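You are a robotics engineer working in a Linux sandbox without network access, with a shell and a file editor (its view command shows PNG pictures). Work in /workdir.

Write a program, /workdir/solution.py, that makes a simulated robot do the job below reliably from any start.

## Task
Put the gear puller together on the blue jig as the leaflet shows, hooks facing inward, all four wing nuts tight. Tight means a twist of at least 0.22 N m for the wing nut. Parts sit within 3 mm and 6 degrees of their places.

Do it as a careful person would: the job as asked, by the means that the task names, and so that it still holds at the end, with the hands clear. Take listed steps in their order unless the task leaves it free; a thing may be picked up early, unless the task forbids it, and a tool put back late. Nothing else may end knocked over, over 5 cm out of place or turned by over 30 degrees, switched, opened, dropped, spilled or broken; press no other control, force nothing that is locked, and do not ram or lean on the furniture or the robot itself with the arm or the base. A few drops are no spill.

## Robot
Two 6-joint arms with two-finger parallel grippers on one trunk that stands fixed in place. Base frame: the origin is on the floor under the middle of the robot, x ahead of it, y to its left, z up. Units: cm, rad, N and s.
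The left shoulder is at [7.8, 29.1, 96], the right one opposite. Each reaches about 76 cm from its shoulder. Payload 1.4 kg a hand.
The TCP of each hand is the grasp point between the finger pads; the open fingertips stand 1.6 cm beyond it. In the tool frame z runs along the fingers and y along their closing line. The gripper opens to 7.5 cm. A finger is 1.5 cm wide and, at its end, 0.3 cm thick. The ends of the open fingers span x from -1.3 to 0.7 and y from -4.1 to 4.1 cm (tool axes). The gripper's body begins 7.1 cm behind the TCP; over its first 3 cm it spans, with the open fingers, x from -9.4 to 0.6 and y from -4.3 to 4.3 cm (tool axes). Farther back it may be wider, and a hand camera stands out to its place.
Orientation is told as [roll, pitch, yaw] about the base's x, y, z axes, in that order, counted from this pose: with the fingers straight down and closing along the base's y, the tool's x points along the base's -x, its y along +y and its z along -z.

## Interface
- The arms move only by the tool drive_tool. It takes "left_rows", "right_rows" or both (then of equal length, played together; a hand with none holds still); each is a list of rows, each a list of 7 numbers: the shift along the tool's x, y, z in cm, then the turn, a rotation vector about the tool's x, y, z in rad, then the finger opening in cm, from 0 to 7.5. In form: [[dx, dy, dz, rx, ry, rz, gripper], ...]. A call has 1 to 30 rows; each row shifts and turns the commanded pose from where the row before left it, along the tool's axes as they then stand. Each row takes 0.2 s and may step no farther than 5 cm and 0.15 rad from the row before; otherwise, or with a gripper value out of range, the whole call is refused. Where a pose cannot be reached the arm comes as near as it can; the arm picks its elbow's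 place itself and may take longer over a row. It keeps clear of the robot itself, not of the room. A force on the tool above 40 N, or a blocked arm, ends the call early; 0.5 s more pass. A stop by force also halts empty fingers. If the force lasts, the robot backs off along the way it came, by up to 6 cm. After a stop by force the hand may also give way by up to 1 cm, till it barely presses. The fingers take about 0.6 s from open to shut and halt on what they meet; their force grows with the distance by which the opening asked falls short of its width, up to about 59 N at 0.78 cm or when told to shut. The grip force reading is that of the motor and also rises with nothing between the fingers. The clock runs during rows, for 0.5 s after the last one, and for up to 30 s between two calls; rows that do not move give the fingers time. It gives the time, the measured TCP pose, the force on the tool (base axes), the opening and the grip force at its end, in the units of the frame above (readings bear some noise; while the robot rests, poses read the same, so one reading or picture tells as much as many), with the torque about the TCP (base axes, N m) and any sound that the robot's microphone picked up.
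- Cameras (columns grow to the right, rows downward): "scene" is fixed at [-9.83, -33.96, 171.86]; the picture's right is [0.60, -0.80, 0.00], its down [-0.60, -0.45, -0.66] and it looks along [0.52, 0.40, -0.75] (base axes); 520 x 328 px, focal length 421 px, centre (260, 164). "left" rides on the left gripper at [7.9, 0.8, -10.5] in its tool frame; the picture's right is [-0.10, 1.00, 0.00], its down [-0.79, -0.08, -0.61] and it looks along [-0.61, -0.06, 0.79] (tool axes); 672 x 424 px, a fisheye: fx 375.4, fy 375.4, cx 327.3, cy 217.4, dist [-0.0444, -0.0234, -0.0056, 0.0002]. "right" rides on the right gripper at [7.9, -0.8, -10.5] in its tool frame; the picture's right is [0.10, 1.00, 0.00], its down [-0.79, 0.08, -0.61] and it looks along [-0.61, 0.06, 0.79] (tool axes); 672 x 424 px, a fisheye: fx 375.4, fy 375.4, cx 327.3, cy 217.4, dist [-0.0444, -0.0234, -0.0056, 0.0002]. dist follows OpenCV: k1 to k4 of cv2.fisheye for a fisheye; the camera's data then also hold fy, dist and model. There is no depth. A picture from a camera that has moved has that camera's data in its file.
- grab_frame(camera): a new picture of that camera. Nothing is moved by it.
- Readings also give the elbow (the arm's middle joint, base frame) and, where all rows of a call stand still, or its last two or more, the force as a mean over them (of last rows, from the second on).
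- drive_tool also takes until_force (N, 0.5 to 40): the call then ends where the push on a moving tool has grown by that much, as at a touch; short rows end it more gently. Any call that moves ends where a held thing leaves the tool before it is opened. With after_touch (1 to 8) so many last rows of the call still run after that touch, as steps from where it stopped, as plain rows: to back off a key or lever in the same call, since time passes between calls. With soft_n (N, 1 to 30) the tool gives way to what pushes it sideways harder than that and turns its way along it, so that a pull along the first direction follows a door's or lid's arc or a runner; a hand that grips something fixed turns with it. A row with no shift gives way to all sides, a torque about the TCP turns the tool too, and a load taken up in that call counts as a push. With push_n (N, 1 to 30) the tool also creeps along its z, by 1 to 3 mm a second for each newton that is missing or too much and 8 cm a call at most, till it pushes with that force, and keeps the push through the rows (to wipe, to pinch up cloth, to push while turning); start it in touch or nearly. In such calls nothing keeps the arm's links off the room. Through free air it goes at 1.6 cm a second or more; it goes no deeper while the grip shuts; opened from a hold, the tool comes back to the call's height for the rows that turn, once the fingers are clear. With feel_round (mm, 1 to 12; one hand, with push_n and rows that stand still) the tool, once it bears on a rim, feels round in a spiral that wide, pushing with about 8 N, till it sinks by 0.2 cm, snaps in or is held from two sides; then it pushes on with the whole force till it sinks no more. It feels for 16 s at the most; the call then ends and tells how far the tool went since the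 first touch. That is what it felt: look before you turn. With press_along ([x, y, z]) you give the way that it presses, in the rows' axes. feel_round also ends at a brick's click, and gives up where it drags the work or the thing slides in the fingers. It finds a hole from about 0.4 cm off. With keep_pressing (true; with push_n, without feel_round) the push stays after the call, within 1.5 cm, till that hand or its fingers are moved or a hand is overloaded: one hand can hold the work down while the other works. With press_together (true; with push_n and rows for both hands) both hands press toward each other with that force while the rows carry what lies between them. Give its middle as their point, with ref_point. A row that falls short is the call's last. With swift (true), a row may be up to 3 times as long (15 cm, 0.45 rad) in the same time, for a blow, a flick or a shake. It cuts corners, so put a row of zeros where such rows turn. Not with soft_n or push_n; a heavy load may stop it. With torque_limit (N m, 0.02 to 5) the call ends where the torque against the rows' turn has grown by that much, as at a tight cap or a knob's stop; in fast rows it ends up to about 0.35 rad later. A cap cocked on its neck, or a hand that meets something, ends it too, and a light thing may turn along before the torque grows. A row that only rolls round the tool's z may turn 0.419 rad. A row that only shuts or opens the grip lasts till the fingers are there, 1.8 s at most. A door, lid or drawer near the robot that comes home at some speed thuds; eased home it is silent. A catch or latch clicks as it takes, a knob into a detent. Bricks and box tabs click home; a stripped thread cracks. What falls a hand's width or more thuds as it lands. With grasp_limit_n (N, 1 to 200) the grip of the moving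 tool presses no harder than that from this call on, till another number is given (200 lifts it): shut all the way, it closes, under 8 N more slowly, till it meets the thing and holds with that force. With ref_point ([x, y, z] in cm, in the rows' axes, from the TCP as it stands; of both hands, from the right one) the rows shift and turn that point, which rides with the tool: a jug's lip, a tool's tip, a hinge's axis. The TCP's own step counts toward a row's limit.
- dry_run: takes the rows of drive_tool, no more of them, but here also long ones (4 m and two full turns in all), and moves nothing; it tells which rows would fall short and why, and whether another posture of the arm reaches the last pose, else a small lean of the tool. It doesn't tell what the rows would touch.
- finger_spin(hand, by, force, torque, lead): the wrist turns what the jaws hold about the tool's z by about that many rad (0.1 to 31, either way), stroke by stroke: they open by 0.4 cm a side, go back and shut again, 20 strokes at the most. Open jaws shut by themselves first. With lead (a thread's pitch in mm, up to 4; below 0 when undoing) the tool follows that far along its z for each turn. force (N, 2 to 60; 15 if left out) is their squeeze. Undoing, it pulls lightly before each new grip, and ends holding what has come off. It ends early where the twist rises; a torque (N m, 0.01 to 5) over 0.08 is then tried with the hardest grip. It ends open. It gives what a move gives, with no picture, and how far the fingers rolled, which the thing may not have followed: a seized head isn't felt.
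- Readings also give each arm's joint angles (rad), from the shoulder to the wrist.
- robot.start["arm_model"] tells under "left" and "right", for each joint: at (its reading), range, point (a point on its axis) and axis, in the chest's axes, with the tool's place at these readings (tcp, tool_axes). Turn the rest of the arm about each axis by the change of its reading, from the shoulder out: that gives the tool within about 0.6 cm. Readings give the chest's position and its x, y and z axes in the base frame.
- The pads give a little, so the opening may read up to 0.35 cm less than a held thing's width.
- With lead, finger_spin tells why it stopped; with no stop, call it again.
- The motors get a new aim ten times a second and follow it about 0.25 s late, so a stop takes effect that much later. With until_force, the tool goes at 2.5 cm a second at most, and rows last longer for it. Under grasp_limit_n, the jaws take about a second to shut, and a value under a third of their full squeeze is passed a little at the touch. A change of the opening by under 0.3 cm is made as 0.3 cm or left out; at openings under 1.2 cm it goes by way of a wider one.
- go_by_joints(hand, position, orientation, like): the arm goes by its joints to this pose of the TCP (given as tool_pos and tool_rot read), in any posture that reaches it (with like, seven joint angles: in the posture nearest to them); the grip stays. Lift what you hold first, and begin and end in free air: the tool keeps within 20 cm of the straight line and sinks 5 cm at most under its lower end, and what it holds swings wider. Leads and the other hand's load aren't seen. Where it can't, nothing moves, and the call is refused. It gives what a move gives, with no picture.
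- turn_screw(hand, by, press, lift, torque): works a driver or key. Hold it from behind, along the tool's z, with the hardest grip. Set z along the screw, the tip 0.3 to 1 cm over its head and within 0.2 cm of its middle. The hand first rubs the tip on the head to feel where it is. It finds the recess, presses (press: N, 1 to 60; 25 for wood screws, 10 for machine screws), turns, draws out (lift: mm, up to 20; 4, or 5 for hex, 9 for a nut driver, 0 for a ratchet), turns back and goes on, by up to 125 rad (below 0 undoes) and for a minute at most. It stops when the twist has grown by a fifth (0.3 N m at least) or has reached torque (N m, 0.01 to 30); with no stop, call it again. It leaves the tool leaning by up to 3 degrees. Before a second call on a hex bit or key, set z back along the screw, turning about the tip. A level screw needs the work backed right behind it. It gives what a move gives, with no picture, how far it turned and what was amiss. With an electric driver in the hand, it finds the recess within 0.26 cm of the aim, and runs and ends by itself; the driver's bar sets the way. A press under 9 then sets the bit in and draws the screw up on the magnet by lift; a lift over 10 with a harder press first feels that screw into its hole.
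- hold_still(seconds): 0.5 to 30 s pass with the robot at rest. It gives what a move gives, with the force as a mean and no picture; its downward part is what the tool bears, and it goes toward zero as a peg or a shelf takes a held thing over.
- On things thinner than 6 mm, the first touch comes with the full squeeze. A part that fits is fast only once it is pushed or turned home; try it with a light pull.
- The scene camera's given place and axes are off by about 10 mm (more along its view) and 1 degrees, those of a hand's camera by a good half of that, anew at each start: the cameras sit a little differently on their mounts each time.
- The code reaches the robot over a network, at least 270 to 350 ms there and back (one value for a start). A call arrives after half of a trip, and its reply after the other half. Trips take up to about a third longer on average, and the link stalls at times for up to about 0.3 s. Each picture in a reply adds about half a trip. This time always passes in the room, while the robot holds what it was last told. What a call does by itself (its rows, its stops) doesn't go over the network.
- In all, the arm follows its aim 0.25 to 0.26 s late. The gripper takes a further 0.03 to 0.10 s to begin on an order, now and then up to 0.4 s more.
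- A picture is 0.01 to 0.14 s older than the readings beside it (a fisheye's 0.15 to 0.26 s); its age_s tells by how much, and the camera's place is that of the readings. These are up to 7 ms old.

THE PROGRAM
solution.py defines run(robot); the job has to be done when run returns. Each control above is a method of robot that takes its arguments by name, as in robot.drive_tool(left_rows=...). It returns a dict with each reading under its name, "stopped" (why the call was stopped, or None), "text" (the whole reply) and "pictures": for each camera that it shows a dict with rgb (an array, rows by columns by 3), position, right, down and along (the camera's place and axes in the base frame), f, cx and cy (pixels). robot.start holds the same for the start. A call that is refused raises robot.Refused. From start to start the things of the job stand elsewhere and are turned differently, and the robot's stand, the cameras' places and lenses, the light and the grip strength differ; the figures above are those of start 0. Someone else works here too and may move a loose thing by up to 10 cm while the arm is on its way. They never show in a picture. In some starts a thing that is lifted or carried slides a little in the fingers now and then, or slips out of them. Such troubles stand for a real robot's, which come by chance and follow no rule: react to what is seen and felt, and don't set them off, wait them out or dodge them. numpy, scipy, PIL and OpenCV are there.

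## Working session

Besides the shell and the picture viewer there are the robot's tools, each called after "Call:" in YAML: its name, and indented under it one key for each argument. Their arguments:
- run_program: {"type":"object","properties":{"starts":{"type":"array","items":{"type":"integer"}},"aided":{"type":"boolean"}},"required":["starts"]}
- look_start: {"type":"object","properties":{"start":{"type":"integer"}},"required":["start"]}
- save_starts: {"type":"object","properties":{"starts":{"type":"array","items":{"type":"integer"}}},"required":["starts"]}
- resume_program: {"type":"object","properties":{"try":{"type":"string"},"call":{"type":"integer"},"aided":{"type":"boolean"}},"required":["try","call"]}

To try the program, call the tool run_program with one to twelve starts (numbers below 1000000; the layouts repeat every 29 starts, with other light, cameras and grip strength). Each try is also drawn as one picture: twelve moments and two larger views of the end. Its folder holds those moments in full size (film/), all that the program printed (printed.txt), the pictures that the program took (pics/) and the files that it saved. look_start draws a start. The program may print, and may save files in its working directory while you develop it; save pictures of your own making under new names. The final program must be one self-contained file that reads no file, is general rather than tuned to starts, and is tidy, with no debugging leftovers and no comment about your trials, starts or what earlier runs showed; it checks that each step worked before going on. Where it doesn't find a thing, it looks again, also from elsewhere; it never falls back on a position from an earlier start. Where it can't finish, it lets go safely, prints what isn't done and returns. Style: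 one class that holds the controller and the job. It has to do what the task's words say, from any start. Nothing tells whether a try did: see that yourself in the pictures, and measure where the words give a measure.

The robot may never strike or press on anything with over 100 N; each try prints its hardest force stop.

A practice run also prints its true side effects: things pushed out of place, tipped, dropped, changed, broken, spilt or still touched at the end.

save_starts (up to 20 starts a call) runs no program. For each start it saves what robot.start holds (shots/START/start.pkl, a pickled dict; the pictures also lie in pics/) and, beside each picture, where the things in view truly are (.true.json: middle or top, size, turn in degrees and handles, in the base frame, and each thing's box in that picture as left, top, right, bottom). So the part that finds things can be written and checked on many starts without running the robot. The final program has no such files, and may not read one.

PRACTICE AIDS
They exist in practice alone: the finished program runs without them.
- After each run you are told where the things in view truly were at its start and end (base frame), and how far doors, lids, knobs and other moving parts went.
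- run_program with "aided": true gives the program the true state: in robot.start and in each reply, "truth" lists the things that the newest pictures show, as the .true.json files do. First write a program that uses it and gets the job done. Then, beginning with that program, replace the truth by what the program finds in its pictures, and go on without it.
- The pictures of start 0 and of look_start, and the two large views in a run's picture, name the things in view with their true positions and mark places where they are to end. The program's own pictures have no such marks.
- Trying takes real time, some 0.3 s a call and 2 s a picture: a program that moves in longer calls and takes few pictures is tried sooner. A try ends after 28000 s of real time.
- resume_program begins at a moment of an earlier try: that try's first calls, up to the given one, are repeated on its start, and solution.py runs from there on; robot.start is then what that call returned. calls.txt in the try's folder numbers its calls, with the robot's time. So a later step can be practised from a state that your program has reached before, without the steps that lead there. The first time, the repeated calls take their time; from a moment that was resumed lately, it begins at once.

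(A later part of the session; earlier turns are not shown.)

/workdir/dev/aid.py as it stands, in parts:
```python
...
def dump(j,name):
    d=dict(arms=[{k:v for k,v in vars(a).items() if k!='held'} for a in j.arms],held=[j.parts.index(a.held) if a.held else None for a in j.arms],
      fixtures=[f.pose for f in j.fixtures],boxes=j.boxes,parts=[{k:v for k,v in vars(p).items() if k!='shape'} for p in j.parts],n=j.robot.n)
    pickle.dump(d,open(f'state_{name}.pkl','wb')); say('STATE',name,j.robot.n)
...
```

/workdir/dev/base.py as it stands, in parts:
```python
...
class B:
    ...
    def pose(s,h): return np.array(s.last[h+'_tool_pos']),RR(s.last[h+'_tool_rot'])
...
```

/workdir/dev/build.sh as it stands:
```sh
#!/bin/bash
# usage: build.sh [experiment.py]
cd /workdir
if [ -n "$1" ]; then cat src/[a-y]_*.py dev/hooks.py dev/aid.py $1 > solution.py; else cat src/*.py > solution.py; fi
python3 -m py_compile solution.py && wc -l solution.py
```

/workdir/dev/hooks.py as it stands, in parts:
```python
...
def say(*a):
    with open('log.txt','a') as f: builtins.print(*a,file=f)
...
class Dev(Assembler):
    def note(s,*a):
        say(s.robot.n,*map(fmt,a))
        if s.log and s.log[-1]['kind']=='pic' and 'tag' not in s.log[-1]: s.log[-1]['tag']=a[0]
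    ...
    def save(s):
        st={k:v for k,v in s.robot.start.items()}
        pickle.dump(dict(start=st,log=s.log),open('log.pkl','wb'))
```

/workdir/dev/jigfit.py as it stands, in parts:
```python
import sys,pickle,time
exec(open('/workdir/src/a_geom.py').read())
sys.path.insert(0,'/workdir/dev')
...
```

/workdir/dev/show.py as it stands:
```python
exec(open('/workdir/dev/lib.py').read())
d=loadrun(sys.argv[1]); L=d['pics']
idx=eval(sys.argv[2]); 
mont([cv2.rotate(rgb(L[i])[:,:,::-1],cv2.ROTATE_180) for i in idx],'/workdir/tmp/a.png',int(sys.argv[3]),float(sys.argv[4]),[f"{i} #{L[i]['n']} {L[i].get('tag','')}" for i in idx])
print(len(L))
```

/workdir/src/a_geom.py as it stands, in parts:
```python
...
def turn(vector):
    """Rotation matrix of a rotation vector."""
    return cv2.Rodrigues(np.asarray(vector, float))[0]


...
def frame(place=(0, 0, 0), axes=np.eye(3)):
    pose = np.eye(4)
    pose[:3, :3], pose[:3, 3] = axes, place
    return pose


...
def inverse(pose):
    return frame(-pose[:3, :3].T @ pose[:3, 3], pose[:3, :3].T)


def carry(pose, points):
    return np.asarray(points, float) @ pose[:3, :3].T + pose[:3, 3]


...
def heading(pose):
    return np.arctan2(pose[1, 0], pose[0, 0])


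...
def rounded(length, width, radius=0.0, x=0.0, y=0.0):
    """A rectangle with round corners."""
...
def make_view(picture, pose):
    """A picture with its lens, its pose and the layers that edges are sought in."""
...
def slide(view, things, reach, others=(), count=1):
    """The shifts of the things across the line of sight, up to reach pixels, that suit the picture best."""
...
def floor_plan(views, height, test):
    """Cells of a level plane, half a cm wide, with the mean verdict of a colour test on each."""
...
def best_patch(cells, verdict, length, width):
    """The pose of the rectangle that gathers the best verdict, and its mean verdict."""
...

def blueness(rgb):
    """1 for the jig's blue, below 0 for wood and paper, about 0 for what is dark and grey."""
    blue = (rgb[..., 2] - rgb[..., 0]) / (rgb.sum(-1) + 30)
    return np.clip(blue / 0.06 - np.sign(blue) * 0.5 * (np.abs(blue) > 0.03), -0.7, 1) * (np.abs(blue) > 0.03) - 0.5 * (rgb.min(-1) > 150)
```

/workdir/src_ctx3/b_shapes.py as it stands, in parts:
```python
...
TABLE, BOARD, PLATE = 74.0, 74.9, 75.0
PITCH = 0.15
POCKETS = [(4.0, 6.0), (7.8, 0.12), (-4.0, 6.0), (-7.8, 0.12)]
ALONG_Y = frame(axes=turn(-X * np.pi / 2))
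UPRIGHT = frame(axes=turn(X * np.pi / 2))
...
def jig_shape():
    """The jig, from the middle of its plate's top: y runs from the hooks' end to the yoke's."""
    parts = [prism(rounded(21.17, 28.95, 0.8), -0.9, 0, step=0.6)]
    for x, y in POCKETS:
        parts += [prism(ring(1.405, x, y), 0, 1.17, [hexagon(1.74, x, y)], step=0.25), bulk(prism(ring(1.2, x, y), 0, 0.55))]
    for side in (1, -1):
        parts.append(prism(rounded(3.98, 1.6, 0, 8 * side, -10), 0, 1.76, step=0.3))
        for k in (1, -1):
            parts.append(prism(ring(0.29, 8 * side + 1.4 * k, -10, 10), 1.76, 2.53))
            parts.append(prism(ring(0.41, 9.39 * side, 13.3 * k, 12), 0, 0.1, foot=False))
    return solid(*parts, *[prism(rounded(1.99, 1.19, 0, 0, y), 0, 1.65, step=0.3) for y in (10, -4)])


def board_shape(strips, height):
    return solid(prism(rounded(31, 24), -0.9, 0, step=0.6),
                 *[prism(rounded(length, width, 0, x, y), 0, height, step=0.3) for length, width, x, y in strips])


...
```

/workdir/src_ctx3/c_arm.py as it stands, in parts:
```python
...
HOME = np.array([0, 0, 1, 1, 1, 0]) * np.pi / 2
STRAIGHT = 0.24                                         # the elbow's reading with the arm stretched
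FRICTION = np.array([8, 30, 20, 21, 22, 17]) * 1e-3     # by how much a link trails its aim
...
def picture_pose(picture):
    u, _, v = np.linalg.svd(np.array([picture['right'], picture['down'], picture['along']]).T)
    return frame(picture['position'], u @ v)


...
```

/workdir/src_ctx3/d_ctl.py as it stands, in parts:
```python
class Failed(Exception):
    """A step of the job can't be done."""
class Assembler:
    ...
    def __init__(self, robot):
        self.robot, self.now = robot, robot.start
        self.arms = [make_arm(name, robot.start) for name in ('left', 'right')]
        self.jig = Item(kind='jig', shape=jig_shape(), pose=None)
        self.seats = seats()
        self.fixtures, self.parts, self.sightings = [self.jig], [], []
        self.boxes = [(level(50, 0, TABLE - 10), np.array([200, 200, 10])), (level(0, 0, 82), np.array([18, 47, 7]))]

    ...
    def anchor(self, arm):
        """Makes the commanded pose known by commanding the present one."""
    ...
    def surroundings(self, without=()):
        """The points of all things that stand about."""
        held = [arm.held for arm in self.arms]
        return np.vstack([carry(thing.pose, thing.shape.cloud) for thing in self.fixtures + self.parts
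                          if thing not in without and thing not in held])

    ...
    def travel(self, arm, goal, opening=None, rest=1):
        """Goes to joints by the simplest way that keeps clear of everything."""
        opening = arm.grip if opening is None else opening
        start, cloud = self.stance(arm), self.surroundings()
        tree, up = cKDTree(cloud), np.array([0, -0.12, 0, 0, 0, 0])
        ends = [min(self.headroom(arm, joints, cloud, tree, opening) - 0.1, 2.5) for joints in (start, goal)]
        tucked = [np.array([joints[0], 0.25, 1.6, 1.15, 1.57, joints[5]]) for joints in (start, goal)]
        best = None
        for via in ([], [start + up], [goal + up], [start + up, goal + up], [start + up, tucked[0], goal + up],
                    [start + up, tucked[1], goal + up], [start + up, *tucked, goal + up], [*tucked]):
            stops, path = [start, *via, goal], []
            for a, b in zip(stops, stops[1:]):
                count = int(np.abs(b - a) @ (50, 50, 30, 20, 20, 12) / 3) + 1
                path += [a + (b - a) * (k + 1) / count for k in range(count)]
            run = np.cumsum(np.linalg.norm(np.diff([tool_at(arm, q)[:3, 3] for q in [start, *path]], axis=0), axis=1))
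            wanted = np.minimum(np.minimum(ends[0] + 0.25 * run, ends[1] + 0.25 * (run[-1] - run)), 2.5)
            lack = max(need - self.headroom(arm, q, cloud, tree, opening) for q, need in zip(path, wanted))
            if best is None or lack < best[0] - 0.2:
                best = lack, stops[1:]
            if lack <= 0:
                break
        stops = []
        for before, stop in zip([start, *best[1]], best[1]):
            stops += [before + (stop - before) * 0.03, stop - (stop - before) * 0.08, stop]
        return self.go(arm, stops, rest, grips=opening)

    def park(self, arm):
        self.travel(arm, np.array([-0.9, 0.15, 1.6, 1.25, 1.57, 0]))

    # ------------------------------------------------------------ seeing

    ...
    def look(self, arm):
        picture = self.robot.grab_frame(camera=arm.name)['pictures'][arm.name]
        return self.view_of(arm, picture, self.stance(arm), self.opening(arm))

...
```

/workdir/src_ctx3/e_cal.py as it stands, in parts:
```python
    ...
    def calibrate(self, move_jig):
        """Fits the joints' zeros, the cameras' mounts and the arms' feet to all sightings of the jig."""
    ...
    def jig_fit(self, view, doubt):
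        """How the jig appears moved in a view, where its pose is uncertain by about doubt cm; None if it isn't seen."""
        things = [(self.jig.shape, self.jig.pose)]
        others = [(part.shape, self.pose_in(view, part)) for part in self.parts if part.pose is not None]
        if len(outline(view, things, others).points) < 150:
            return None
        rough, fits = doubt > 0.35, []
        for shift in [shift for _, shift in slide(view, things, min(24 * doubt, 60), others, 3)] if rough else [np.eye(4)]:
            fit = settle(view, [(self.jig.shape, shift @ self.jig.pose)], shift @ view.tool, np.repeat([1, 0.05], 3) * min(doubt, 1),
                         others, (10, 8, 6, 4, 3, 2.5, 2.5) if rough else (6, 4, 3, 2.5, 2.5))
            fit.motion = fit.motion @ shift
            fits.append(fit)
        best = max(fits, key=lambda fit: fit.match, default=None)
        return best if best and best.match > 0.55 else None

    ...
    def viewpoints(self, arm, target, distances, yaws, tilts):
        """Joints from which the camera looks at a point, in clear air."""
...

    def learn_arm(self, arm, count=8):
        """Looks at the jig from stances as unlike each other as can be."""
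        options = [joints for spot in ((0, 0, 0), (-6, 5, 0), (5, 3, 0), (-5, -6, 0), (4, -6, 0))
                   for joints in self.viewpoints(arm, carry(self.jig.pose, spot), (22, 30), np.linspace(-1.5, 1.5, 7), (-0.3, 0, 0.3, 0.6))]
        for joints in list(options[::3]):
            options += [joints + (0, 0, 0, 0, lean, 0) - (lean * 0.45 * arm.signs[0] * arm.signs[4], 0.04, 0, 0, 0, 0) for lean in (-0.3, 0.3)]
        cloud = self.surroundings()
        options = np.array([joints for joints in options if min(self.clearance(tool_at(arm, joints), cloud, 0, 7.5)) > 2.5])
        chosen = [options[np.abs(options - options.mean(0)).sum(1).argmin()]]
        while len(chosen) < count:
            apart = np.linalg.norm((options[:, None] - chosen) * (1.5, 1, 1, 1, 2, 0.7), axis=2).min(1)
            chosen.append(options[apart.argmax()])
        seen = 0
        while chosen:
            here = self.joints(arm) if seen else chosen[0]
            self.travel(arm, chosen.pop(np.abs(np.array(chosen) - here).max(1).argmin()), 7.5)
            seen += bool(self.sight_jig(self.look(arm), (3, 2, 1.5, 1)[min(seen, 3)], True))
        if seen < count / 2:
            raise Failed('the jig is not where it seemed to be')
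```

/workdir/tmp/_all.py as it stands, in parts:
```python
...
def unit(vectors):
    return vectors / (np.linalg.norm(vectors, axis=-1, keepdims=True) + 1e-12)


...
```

```bash
cd /workdir; python3 - <<'EOF'
s=open('src/a_geom.py').read()
s=s[:s.index('def blueness')]+'''def coolness(rgb):
    """About 0.5 for the jig's blue, 0 for grey and -0.5 for wood."""
    return np.log((rgb[..., 2] + 5) / (rgb[..., 0] + 5))


def jig_colour(rgb):
    return (coolness(rgb) > 0.2) - 0.6 * (coolness(rgb) < -0.2) - 0.4 * (rgb.min(-1) > 170)
'''
open('src/a_geom.py','w').write(s)

s=open('src/d_ctl.py').read()
s=s.replace('''        return np.vstack([carry(thing.pose, thing.shape.cloud) for thing in self.fixtures + self.parts
                          if thing not in without and thing not in held])''','''        return np.vstack([np.zeros(3)] + [carry(thing.pose, thing.shape.cloud) for thing in self.fixtures + self.parts
                                          if thing.pose is not None and thing not in without and thing not in held])''')
s=s.replace('''        opening = arm.grip if opening is None else opening
        start, cloud''','''        if goal is None:
            raise Failed('a pose is out of reach')
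        if self.active is not arm:
            self.park(self.active)
            self.active = arm
        opening = arm.grip if opening is None else opening
        start, cloud''')
s=s.replace('''    def park(self, arm):
        self.travel(arm, np.array([-0.9, 0.15, 1.6, 1.25, 1.57, 0]))''','''    def park(self, arm):
        if arm is not None:
            self.travel(arm, PARKED)
            self.active = None''')
s=s.replace('''        self.fixtures, self.parts, self.sightings = [self.jig], [], []''','''        self.fixtures, self.parts, self.sightings, self.active = [self.jig], [], [], None''')
open('src/d_ctl.py','w').write(s)

s=open('src/c_arm.py').read()
s=s.replace('''STRAIGHT = 0.24 ''','''PARKED = np.array([-0.8, 0.0, 1.7, 1.25, 1.57, 0])
STRAIGHT = 0.24 ''')
open('src/c_arm.py','w').write(s)

s=open('src/e_cal.py').read()
s=s.replace('''        rough, fits = doubt > 0.35, []
        for shift in [shift for _, shift in slide(view, things, min(24 * doubt, 60), others, 3)] if rough else [np.eye(4)]:
''','''        rough, fits = doubt > 0.35, []
        shifts = [shift for _, shift in slide(view, things, min(24 * doubt, 60), others, 3)] if rough else [np.eye(4)]
        if doubt > 1:
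            patch = best_patch(*floor_plan([view], PLATE, jig_colour), *JIG_SIZE)[0]
            shifts += [shift @ patch @ inverse(self.jig.pose) for _, shift in slide(view, [(self.jig.shape, patch)], 24, others, 2)]
        for shift in shifts:
''')
s=s.replace('''    def learn_arm(self''','''    def find_jig(self):
        """Looks over the table from above with every camera till the blue plate shows."""
        for arm in self.arms:
            self.anchor(arm)
            self.active = arm
            self.park(arm)
        views = []
        for yaws in ((0.75, 0.25), (1.0, 0.5, 0, -0.4)):
            for arm, yaw in product(self.arms, yaws):
                self.travel(arm, np.array([yaw, -0.13, 1.7, 1.27, 1.57, 0]), 7.5)
                views.append(self.look(arm))
            self.park(self.active)
            picture = self.robot.grab_frame(camera='scene')['pictures']['scene']
            scene = make_view(picture, picture_pose(picture))
            self.jig.pose, share = max([best_patch(*floor_plan(some, PLATE, jig_colour), *JIG_SIZE) for some in (views, [scene])],
                                       key=lambda found: found[1])
            if share > 0.4:
                return views
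        raise Failed('the jig was not found')

    def learn_arm(self''')
open('src/e_cal.py','w').write(s)
s=open('src/b_shapes.py').read()
s=s.replace("PITCH = 0.15\n","PITCH = 0.15\nJIG_SIZE, BOARD_SIZE = (21.17, 28.95), (31, 24)\n").replace("rounded(21.17, 28.95, 0.8)","rounded(*JIG_SIZE, 0.8)").replace("rounded(31, 24)","rounded(*BOARD_SIZE)")
open('src/b_shapes.py','w').write(s)
EOF
cat > dev/e10.py <<'EOF'
def run(robot):
    j=Dev(robot)
    try:
        j.find_jig(); say('jig',j.jig.pose[:2,3],heading(j.jig.pose),j.now['time_s'])
        j.boxes.append((j.jig.pose@frame((17,0,-1),turn(Y*.25))@frame((2,0,14)),np.array([2,29,14])))
        for arm in j.arms:
            j.learn_arm(arm); say('learnt',len(j.sightings),j.jig.pose[:2,3],heading(j.jig.pose),j.now['time_s'],time.process_time())
        j.calibrate(True)
        for arm,ys in ((j.arms[1],(-50,-34,-18,-2)),(j.arms[0],(2,18,34,48))):
            for k,y in enumerate(ys):
                for x in (-16,2,20)[::1 if k%2 else -1]:
                    t=carry(j.jig.pose,(x,y,0))
                    q=next(j.viewpoints(arm,t,(30,36,42),(0,),(0.1,0.3,-0.1,0.5,-0.3,0.7)),None)
                    if q is None: say('no view',x,y); continue
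                    j.travel(arm,q,7.5); j.look(arm); j.note('survey')
        say('done',j.now['time_s'],time.process_time())
    except Exception: say(traceback.format_exc())
    finally:
        j.save(); pickle.dump(([a.error for a in j.arms],j.jig.pose),open('cal.pkl','wb'))
EOF
dev/build.sh dev/e10.py
```

```text
1242 solution.py
```

Call:
run_program:
  starts: [8,13,19]
  aided: true

```text
start 8: the program ran to its end; ended at 155 s after 97 calls; force stops 0; side effects: none; picture: runs/023_start8/film.png
truly, at the start (base frame, cm): puller yoke middle [54.9, 29.6, 76.7], turned 95.0 degrees; puller jaw middle [46.3, 48.5, 75.5], turned -179.0 degrees; puller jaw middle [75.1, 44.0, 75.3], turned 98.0 degrees; link bolt middle [54.7, 14.9, 77.0], turned -121.0 degrees; puller link middle [65.3, -6.9, 75.9], turned 0.0 degrees; brass washer middle [49.7, -7.1, 75.8], turned -90.0 degrees; link bolt middle [38.8, 11.5, 76.0], turned -177.0 degrees; puller link middle [65.3, -12.7, 75.9], turned 0.0 degrees; brass washer middle [49.7, -12.9, 75.8], turned -90.0 degrees; link bolt middle [63.0, -34.9, 76.0], turned 89.0 degrees; puller link middle [65.4, -18.5, 75.9], turned 0.0 degrees; brass washer middle [49.8, -18.7, 75.8], turned -90.0 degrees; link bolt middle [44.2, -1.0, 74.7], turned 114.0 degrees; puller link middle [65.4, -24.3, 75.9], turned 0.0 degrees; brass washer middle [49.8, -24.5, 75.8], turned -90.0 degrees; wing nut middle [40.0, 7.2, 75.1], turned -176.0 degrees
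truly, at the end (base frame, cm): puller yoke middle [54.9, 29.6, 76.7], turned 95.0 degrees; puller jaw middle [46.3, 48.5, 75.5], turned -179.0 degrees; puller jaw middle [75.1, 44.0, 75.3], turned 98.0 degrees; link bolt middle [54.7, 14.9, 77.0], turned -121.0 degrees; puller link middle [65.3, -6.9, 75.9], turned 0.0 degrees; brass washer middle [49.7, -7.1, 75.8], turned -90.0 degrees; link bolt middle [38.8, 11.5, 76.0], turned -177.0 degrees; puller link middle [65.3, -12.7, 75.9], turned 0.0 degrees; brass washer middle [49.7, -12.9, 75.8], turned -90.0 degrees; link bolt middle [63.0, -34.9, 76.0], turned 89.0 degrees; puller link middle [65.4, -18.5, 75.9], turned 0.0 degrees; brass washer middle [49.8, -18.7, 75.8], turned -90.0 degrees; link bolt middle [44.2, -1.0, 74.7], turned 114.0 degrees; puller link middle [65.4, -24.3, 75.9], turned 0.0 degrees; brass washer middle [49.8, -24.5, 75.8], turned -90.0 degrees; wing nut middle [40.0, 7.2, 75.1], turned -176.0 degrees

start 13: the program ran to its end; ended at 170 s after 97 calls; force stops 0; side effects: none; picture: runs/023_start13/film.png
truly, at the start (base frame, cm): puller yoke middle [40.5, 11.9, 76.7], turned -54.0 degrees; puller jaw middle [31.3, 35.7, 75.5], turned 177.0 degrees; puller jaw middle [38.6, 35.3, 75.5], turned -3.0 degrees; link bolt middle [39.0, -47.5, 74.7], turned 4.0 degrees; puller link middle [48.4, -23.3, 75.9], turned 0.0 degrees; brass washer middle [32.8, -23.3, 75.8], turned -90.0 degrees; link bolt middle [32.4, -49.7, 76.0], turned 177.0 degrees; puller link middle [48.4, -29.1, 75.9], turned 0.0 degrees; brass washer middle [32.8, -29.1, 75.8], turned -90.0 degrees; link bolt middle [40.9, -50.2, 76.0], turned -165.0 degrees; puller link middle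 [48.4, -34.9, 75.9], turned 0.0 degrees; brass washer middle [32.8, -34.9, 75.8], turned -90.0 degrees; link bolt middle [35.7, -55.2, 76.0], turned -6.0 degrees; puller link middle [48.4, -40.7, 75.9], turned 0.0 degrees; brass washer middle [32.8, -40.7, 75.8], turned -90.0 degrees; wing nut middle [23.0, -10.3, 75.1], turned 39.0 degrees
truly, at the end (base frame, cm): puller yoke middle [40.5, 11.9, 76.7], turned -54.0 degrees; puller jaw middle [31.3, 35.7, 75.5], turned 177.0 degrees; puller jaw middle [38.6, 35.3, 75.5], turned -3.0 degrees; link bolt middle [39.0, -47.5, 74.7], turned 4.0 degrees; puller link middle [48.4, -23.3, 75.9], turned 0.0 degrees; brass washer middle [32.8, -23.3, 75.8], turned -90.0 degrees; link bolt middle [32.4, -49.7, 76.0], turned 177.0 degrees; puller link middle [48.4, -29.1, 75.9], turned 0.0 degrees; brass washer middle [32.8, -29.1, 75.8], turned -90.0 degrees; link bolt middle [40.9, -50.2, 76.0], turned -165.0 degrees; puller link middle [48.4, -34.9, 75.9], turned 0.0 degrees; brass washer middle [32.8, -34.9, 75.8], turned -90.0 degrees; link bolt middle [35.7, -55.2, 76.0], turned -6.0 degrees; puller link middle [48.4, -40.7, 75.9], turned 0.0 degrees; brass washer middle [32.8, -40.7, 75.8], turned -90.0 degrees; wing nut middle [23.0, -10.3, 75.1], turned 39.0 degrees

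start 19: the program ran to its end; ended at 166 s after 97 calls; force stops 0; side effects: none; picture: runs/023_start19/film.png
truly, at the start (base frame, cm): puller yoke middle [28.4, 40.9, 76.1], turned -59.0 degrees; puller jaw middle [30.2, 66.2, 75.5], turned 173.0 degrees; puller jaw middle [54.2, 52.9, 75.5], turned 176.0 degrees; link bolt middle [23.6, 17.5, 76.0], turned -20.0 degrees; puller link middle [48.4, 6.7, 75.9], turned 0.0 degrees; brass washer middle [32.8, 6.7, 75.8], turned -90.0 degrees; link bolt middle [58.7, 37.8, 76.0], turned 108.0 degrees; puller link middle [48.4, 0.9, 75.9], turned 0.0 degrees; brass washer middle [32.8, 0.9, 75.8], turned -90.0 degrees; link bolt middle [29.3, -20.1, 76.0], turned 79.0 degrees; puller link middle [48.4, -4.9, 75.9], turned 0.0 degrees; brass washer middle [32.8, -4.9, 75.8], turned -90.0 degrees; link bolt middle [59.5, -8.5, 76.0], turned 56.0 degrees; puller link middle [48.4, -10.7, 75.9], turned 0.0 degrees; brass washer middle [32.8, -10.7, 75.8], turned -90.0 degrees; wing nut middle [26.8, -16.9, 74.7], turned -172.0 degrees
truly, at the end (base frame, cm): puller jaw middle [30.2, 66.2, 75.5], turned 173.0 degrees; puller jaw middle [54.2, 52.9, 75.5], turned 176.0 degrees; link bolt middle [58.7, 37.8, 76.0], turned 108.0 degrees; link bolt middle [29.3, -20.1, 76.0], turned 79.0 degrees; puller link middle [48.4, -4.9, 75.9], turned 0.0 degrees; link bolt middle [59.5, -8.5, 76.0], turned 56.0 degrees; puller link middle [48.4, -10.7, 75.9], turned 0.0 degrees; brass washer middle [32.8, -10.7, 75.8], turned -90.0 degrees; wing nut middle [26.8, -16.9, 74.7], turned -172.0 degrees; wing nut middle [45.3, -20.5, 75.1], turned 117.0 degrees; yoke board middle [41.0, 64.7, 75.1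], turned -97.0 degrees
```

```bash
cd /workdir; tail -n 20 runs/023_*/log.txt; python3 dev/show.py 023_start8 "range(20,len(L))" 5 0.5
```

```text
==> runs/023_start13/log.txt <==
60 survey
62 survey
64 survey
66 survey
68 survey
70 survey
72 survey
75 survey
77 survey
79 survey
81 survey
83 survey
85 survey
87 survey
89 survey
91 survey
93 survey
95 survey
97 survey
done 169.3 5.83917566

==> runs/023_start19/log.txt <==
60 survey
62 survey
64 survey
66 survey
68 survey
70 survey
72 survey
75 survey
77 survey
79 survey
81 survey
83 survey
85 survey
87 survey
89 survey
91 survey
93 survey
95 survey
97 survey
done 165.2 5.698223949

==> runs/023_start8/log.txt <==
60 survey
62 survey
64 survey
66 survey
68 survey
70 survey
72 survey
75 survey
77 survey
79 survey
81 survey
83 survey
85 survey
87 survey
89 survey
91 survey
93 survey
95 survey
97 survey
done 154.6 5.469751335
44
```

View /workdir/tmp/a.png

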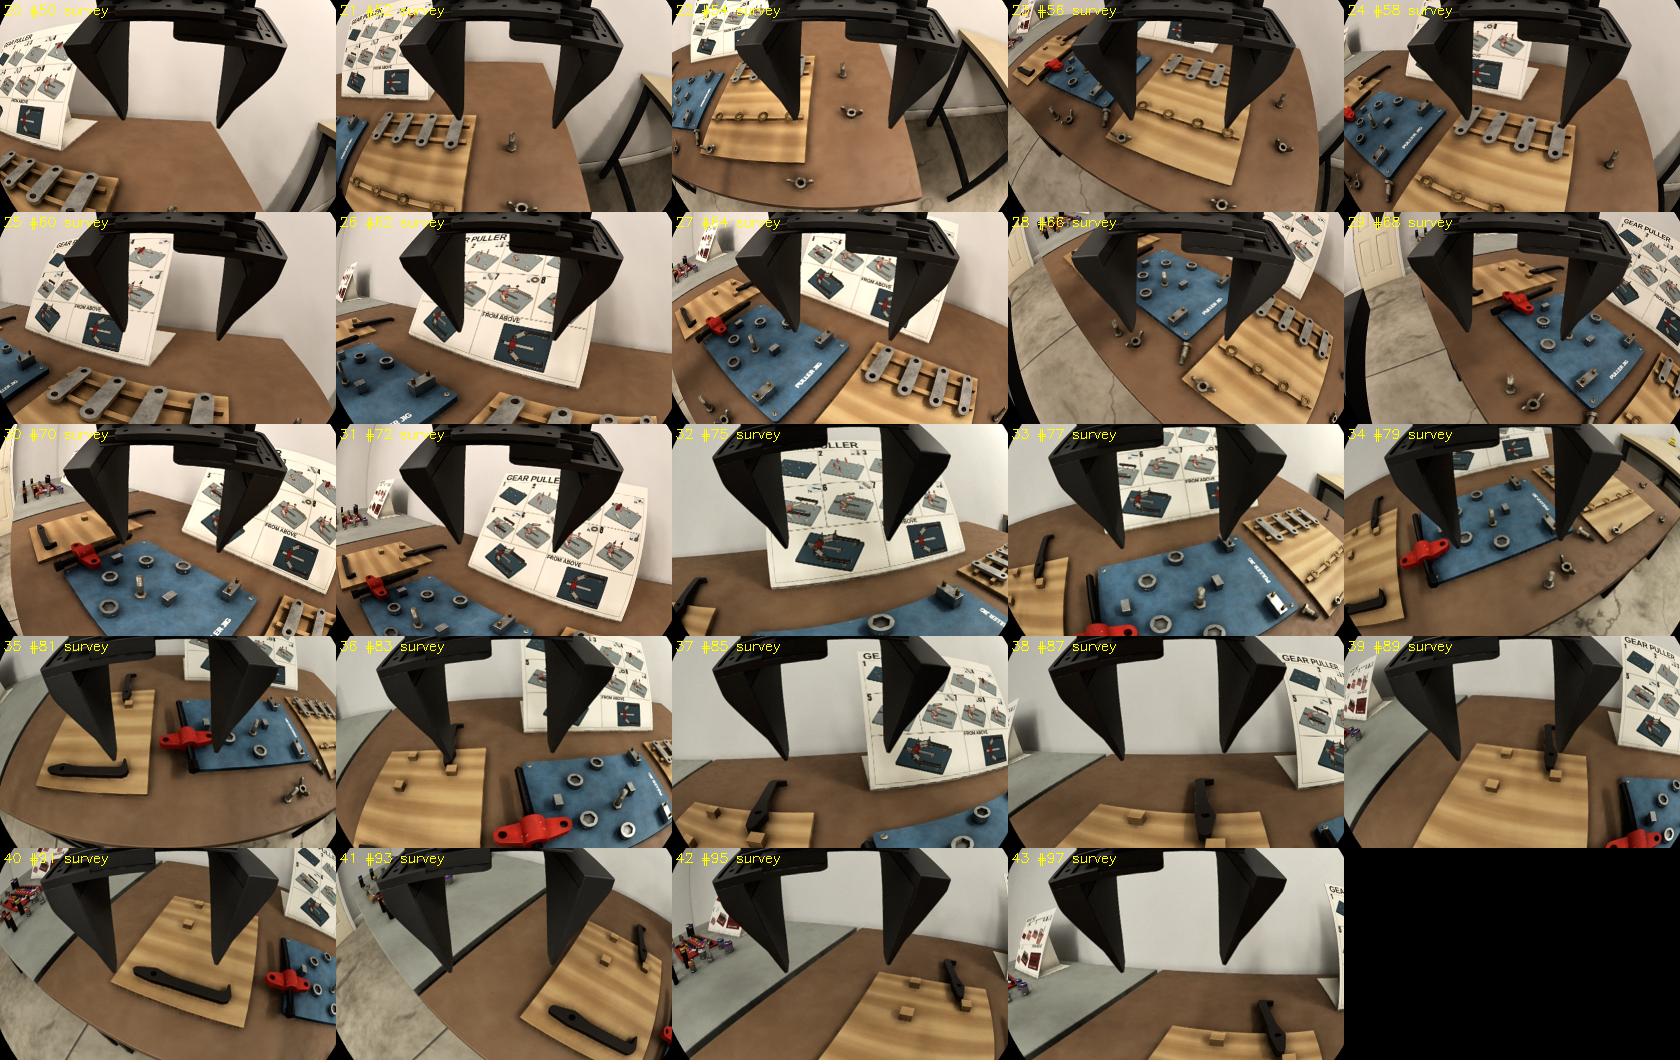

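```bash
cd /workdir; python3 - <<'EOF'
s=open('dev/e10.py').read()
a=s.index("        for arm,ys in"); b=s.index("        say('done'")
s=s[:a]+'''        for arm,ys in ((j.arms[1],(-50,-35,-20,-5)),(j.arms[0],(0,15,30,45))):
            done=[]
            for k,y in enumerate(ys):
                for x in (-17,0,16)[::1 if k%2 else -1]:
                    way=(carry(j.jig.pose,(x,y,0))-arm.foot)*(1,1,0)
                    t=arm.foot*(1,1,0)+unit(way)*np.clip(np.linalg.norm(way),20,56)+Z*PLATE
                    if any(np.linalg.norm(t-d)<8 for d in done): continue
                    q=next(j.viewpoints(arm,t,(30,35,26),(0,),(0.1,-0.1,0.3,-0.3,0.5)),None)
                    if q is None: say('no view',x,y); continue
                    j.travel(arm,q,7.5); j.look(arm); j.log[-1]['tag']='survey'; done.append(t)
'''+s[b:]
open('dev/e10.py','w').write(s)
EOF
dev/build.sh dev/e10.py
```

```text
1245 solution.py
```

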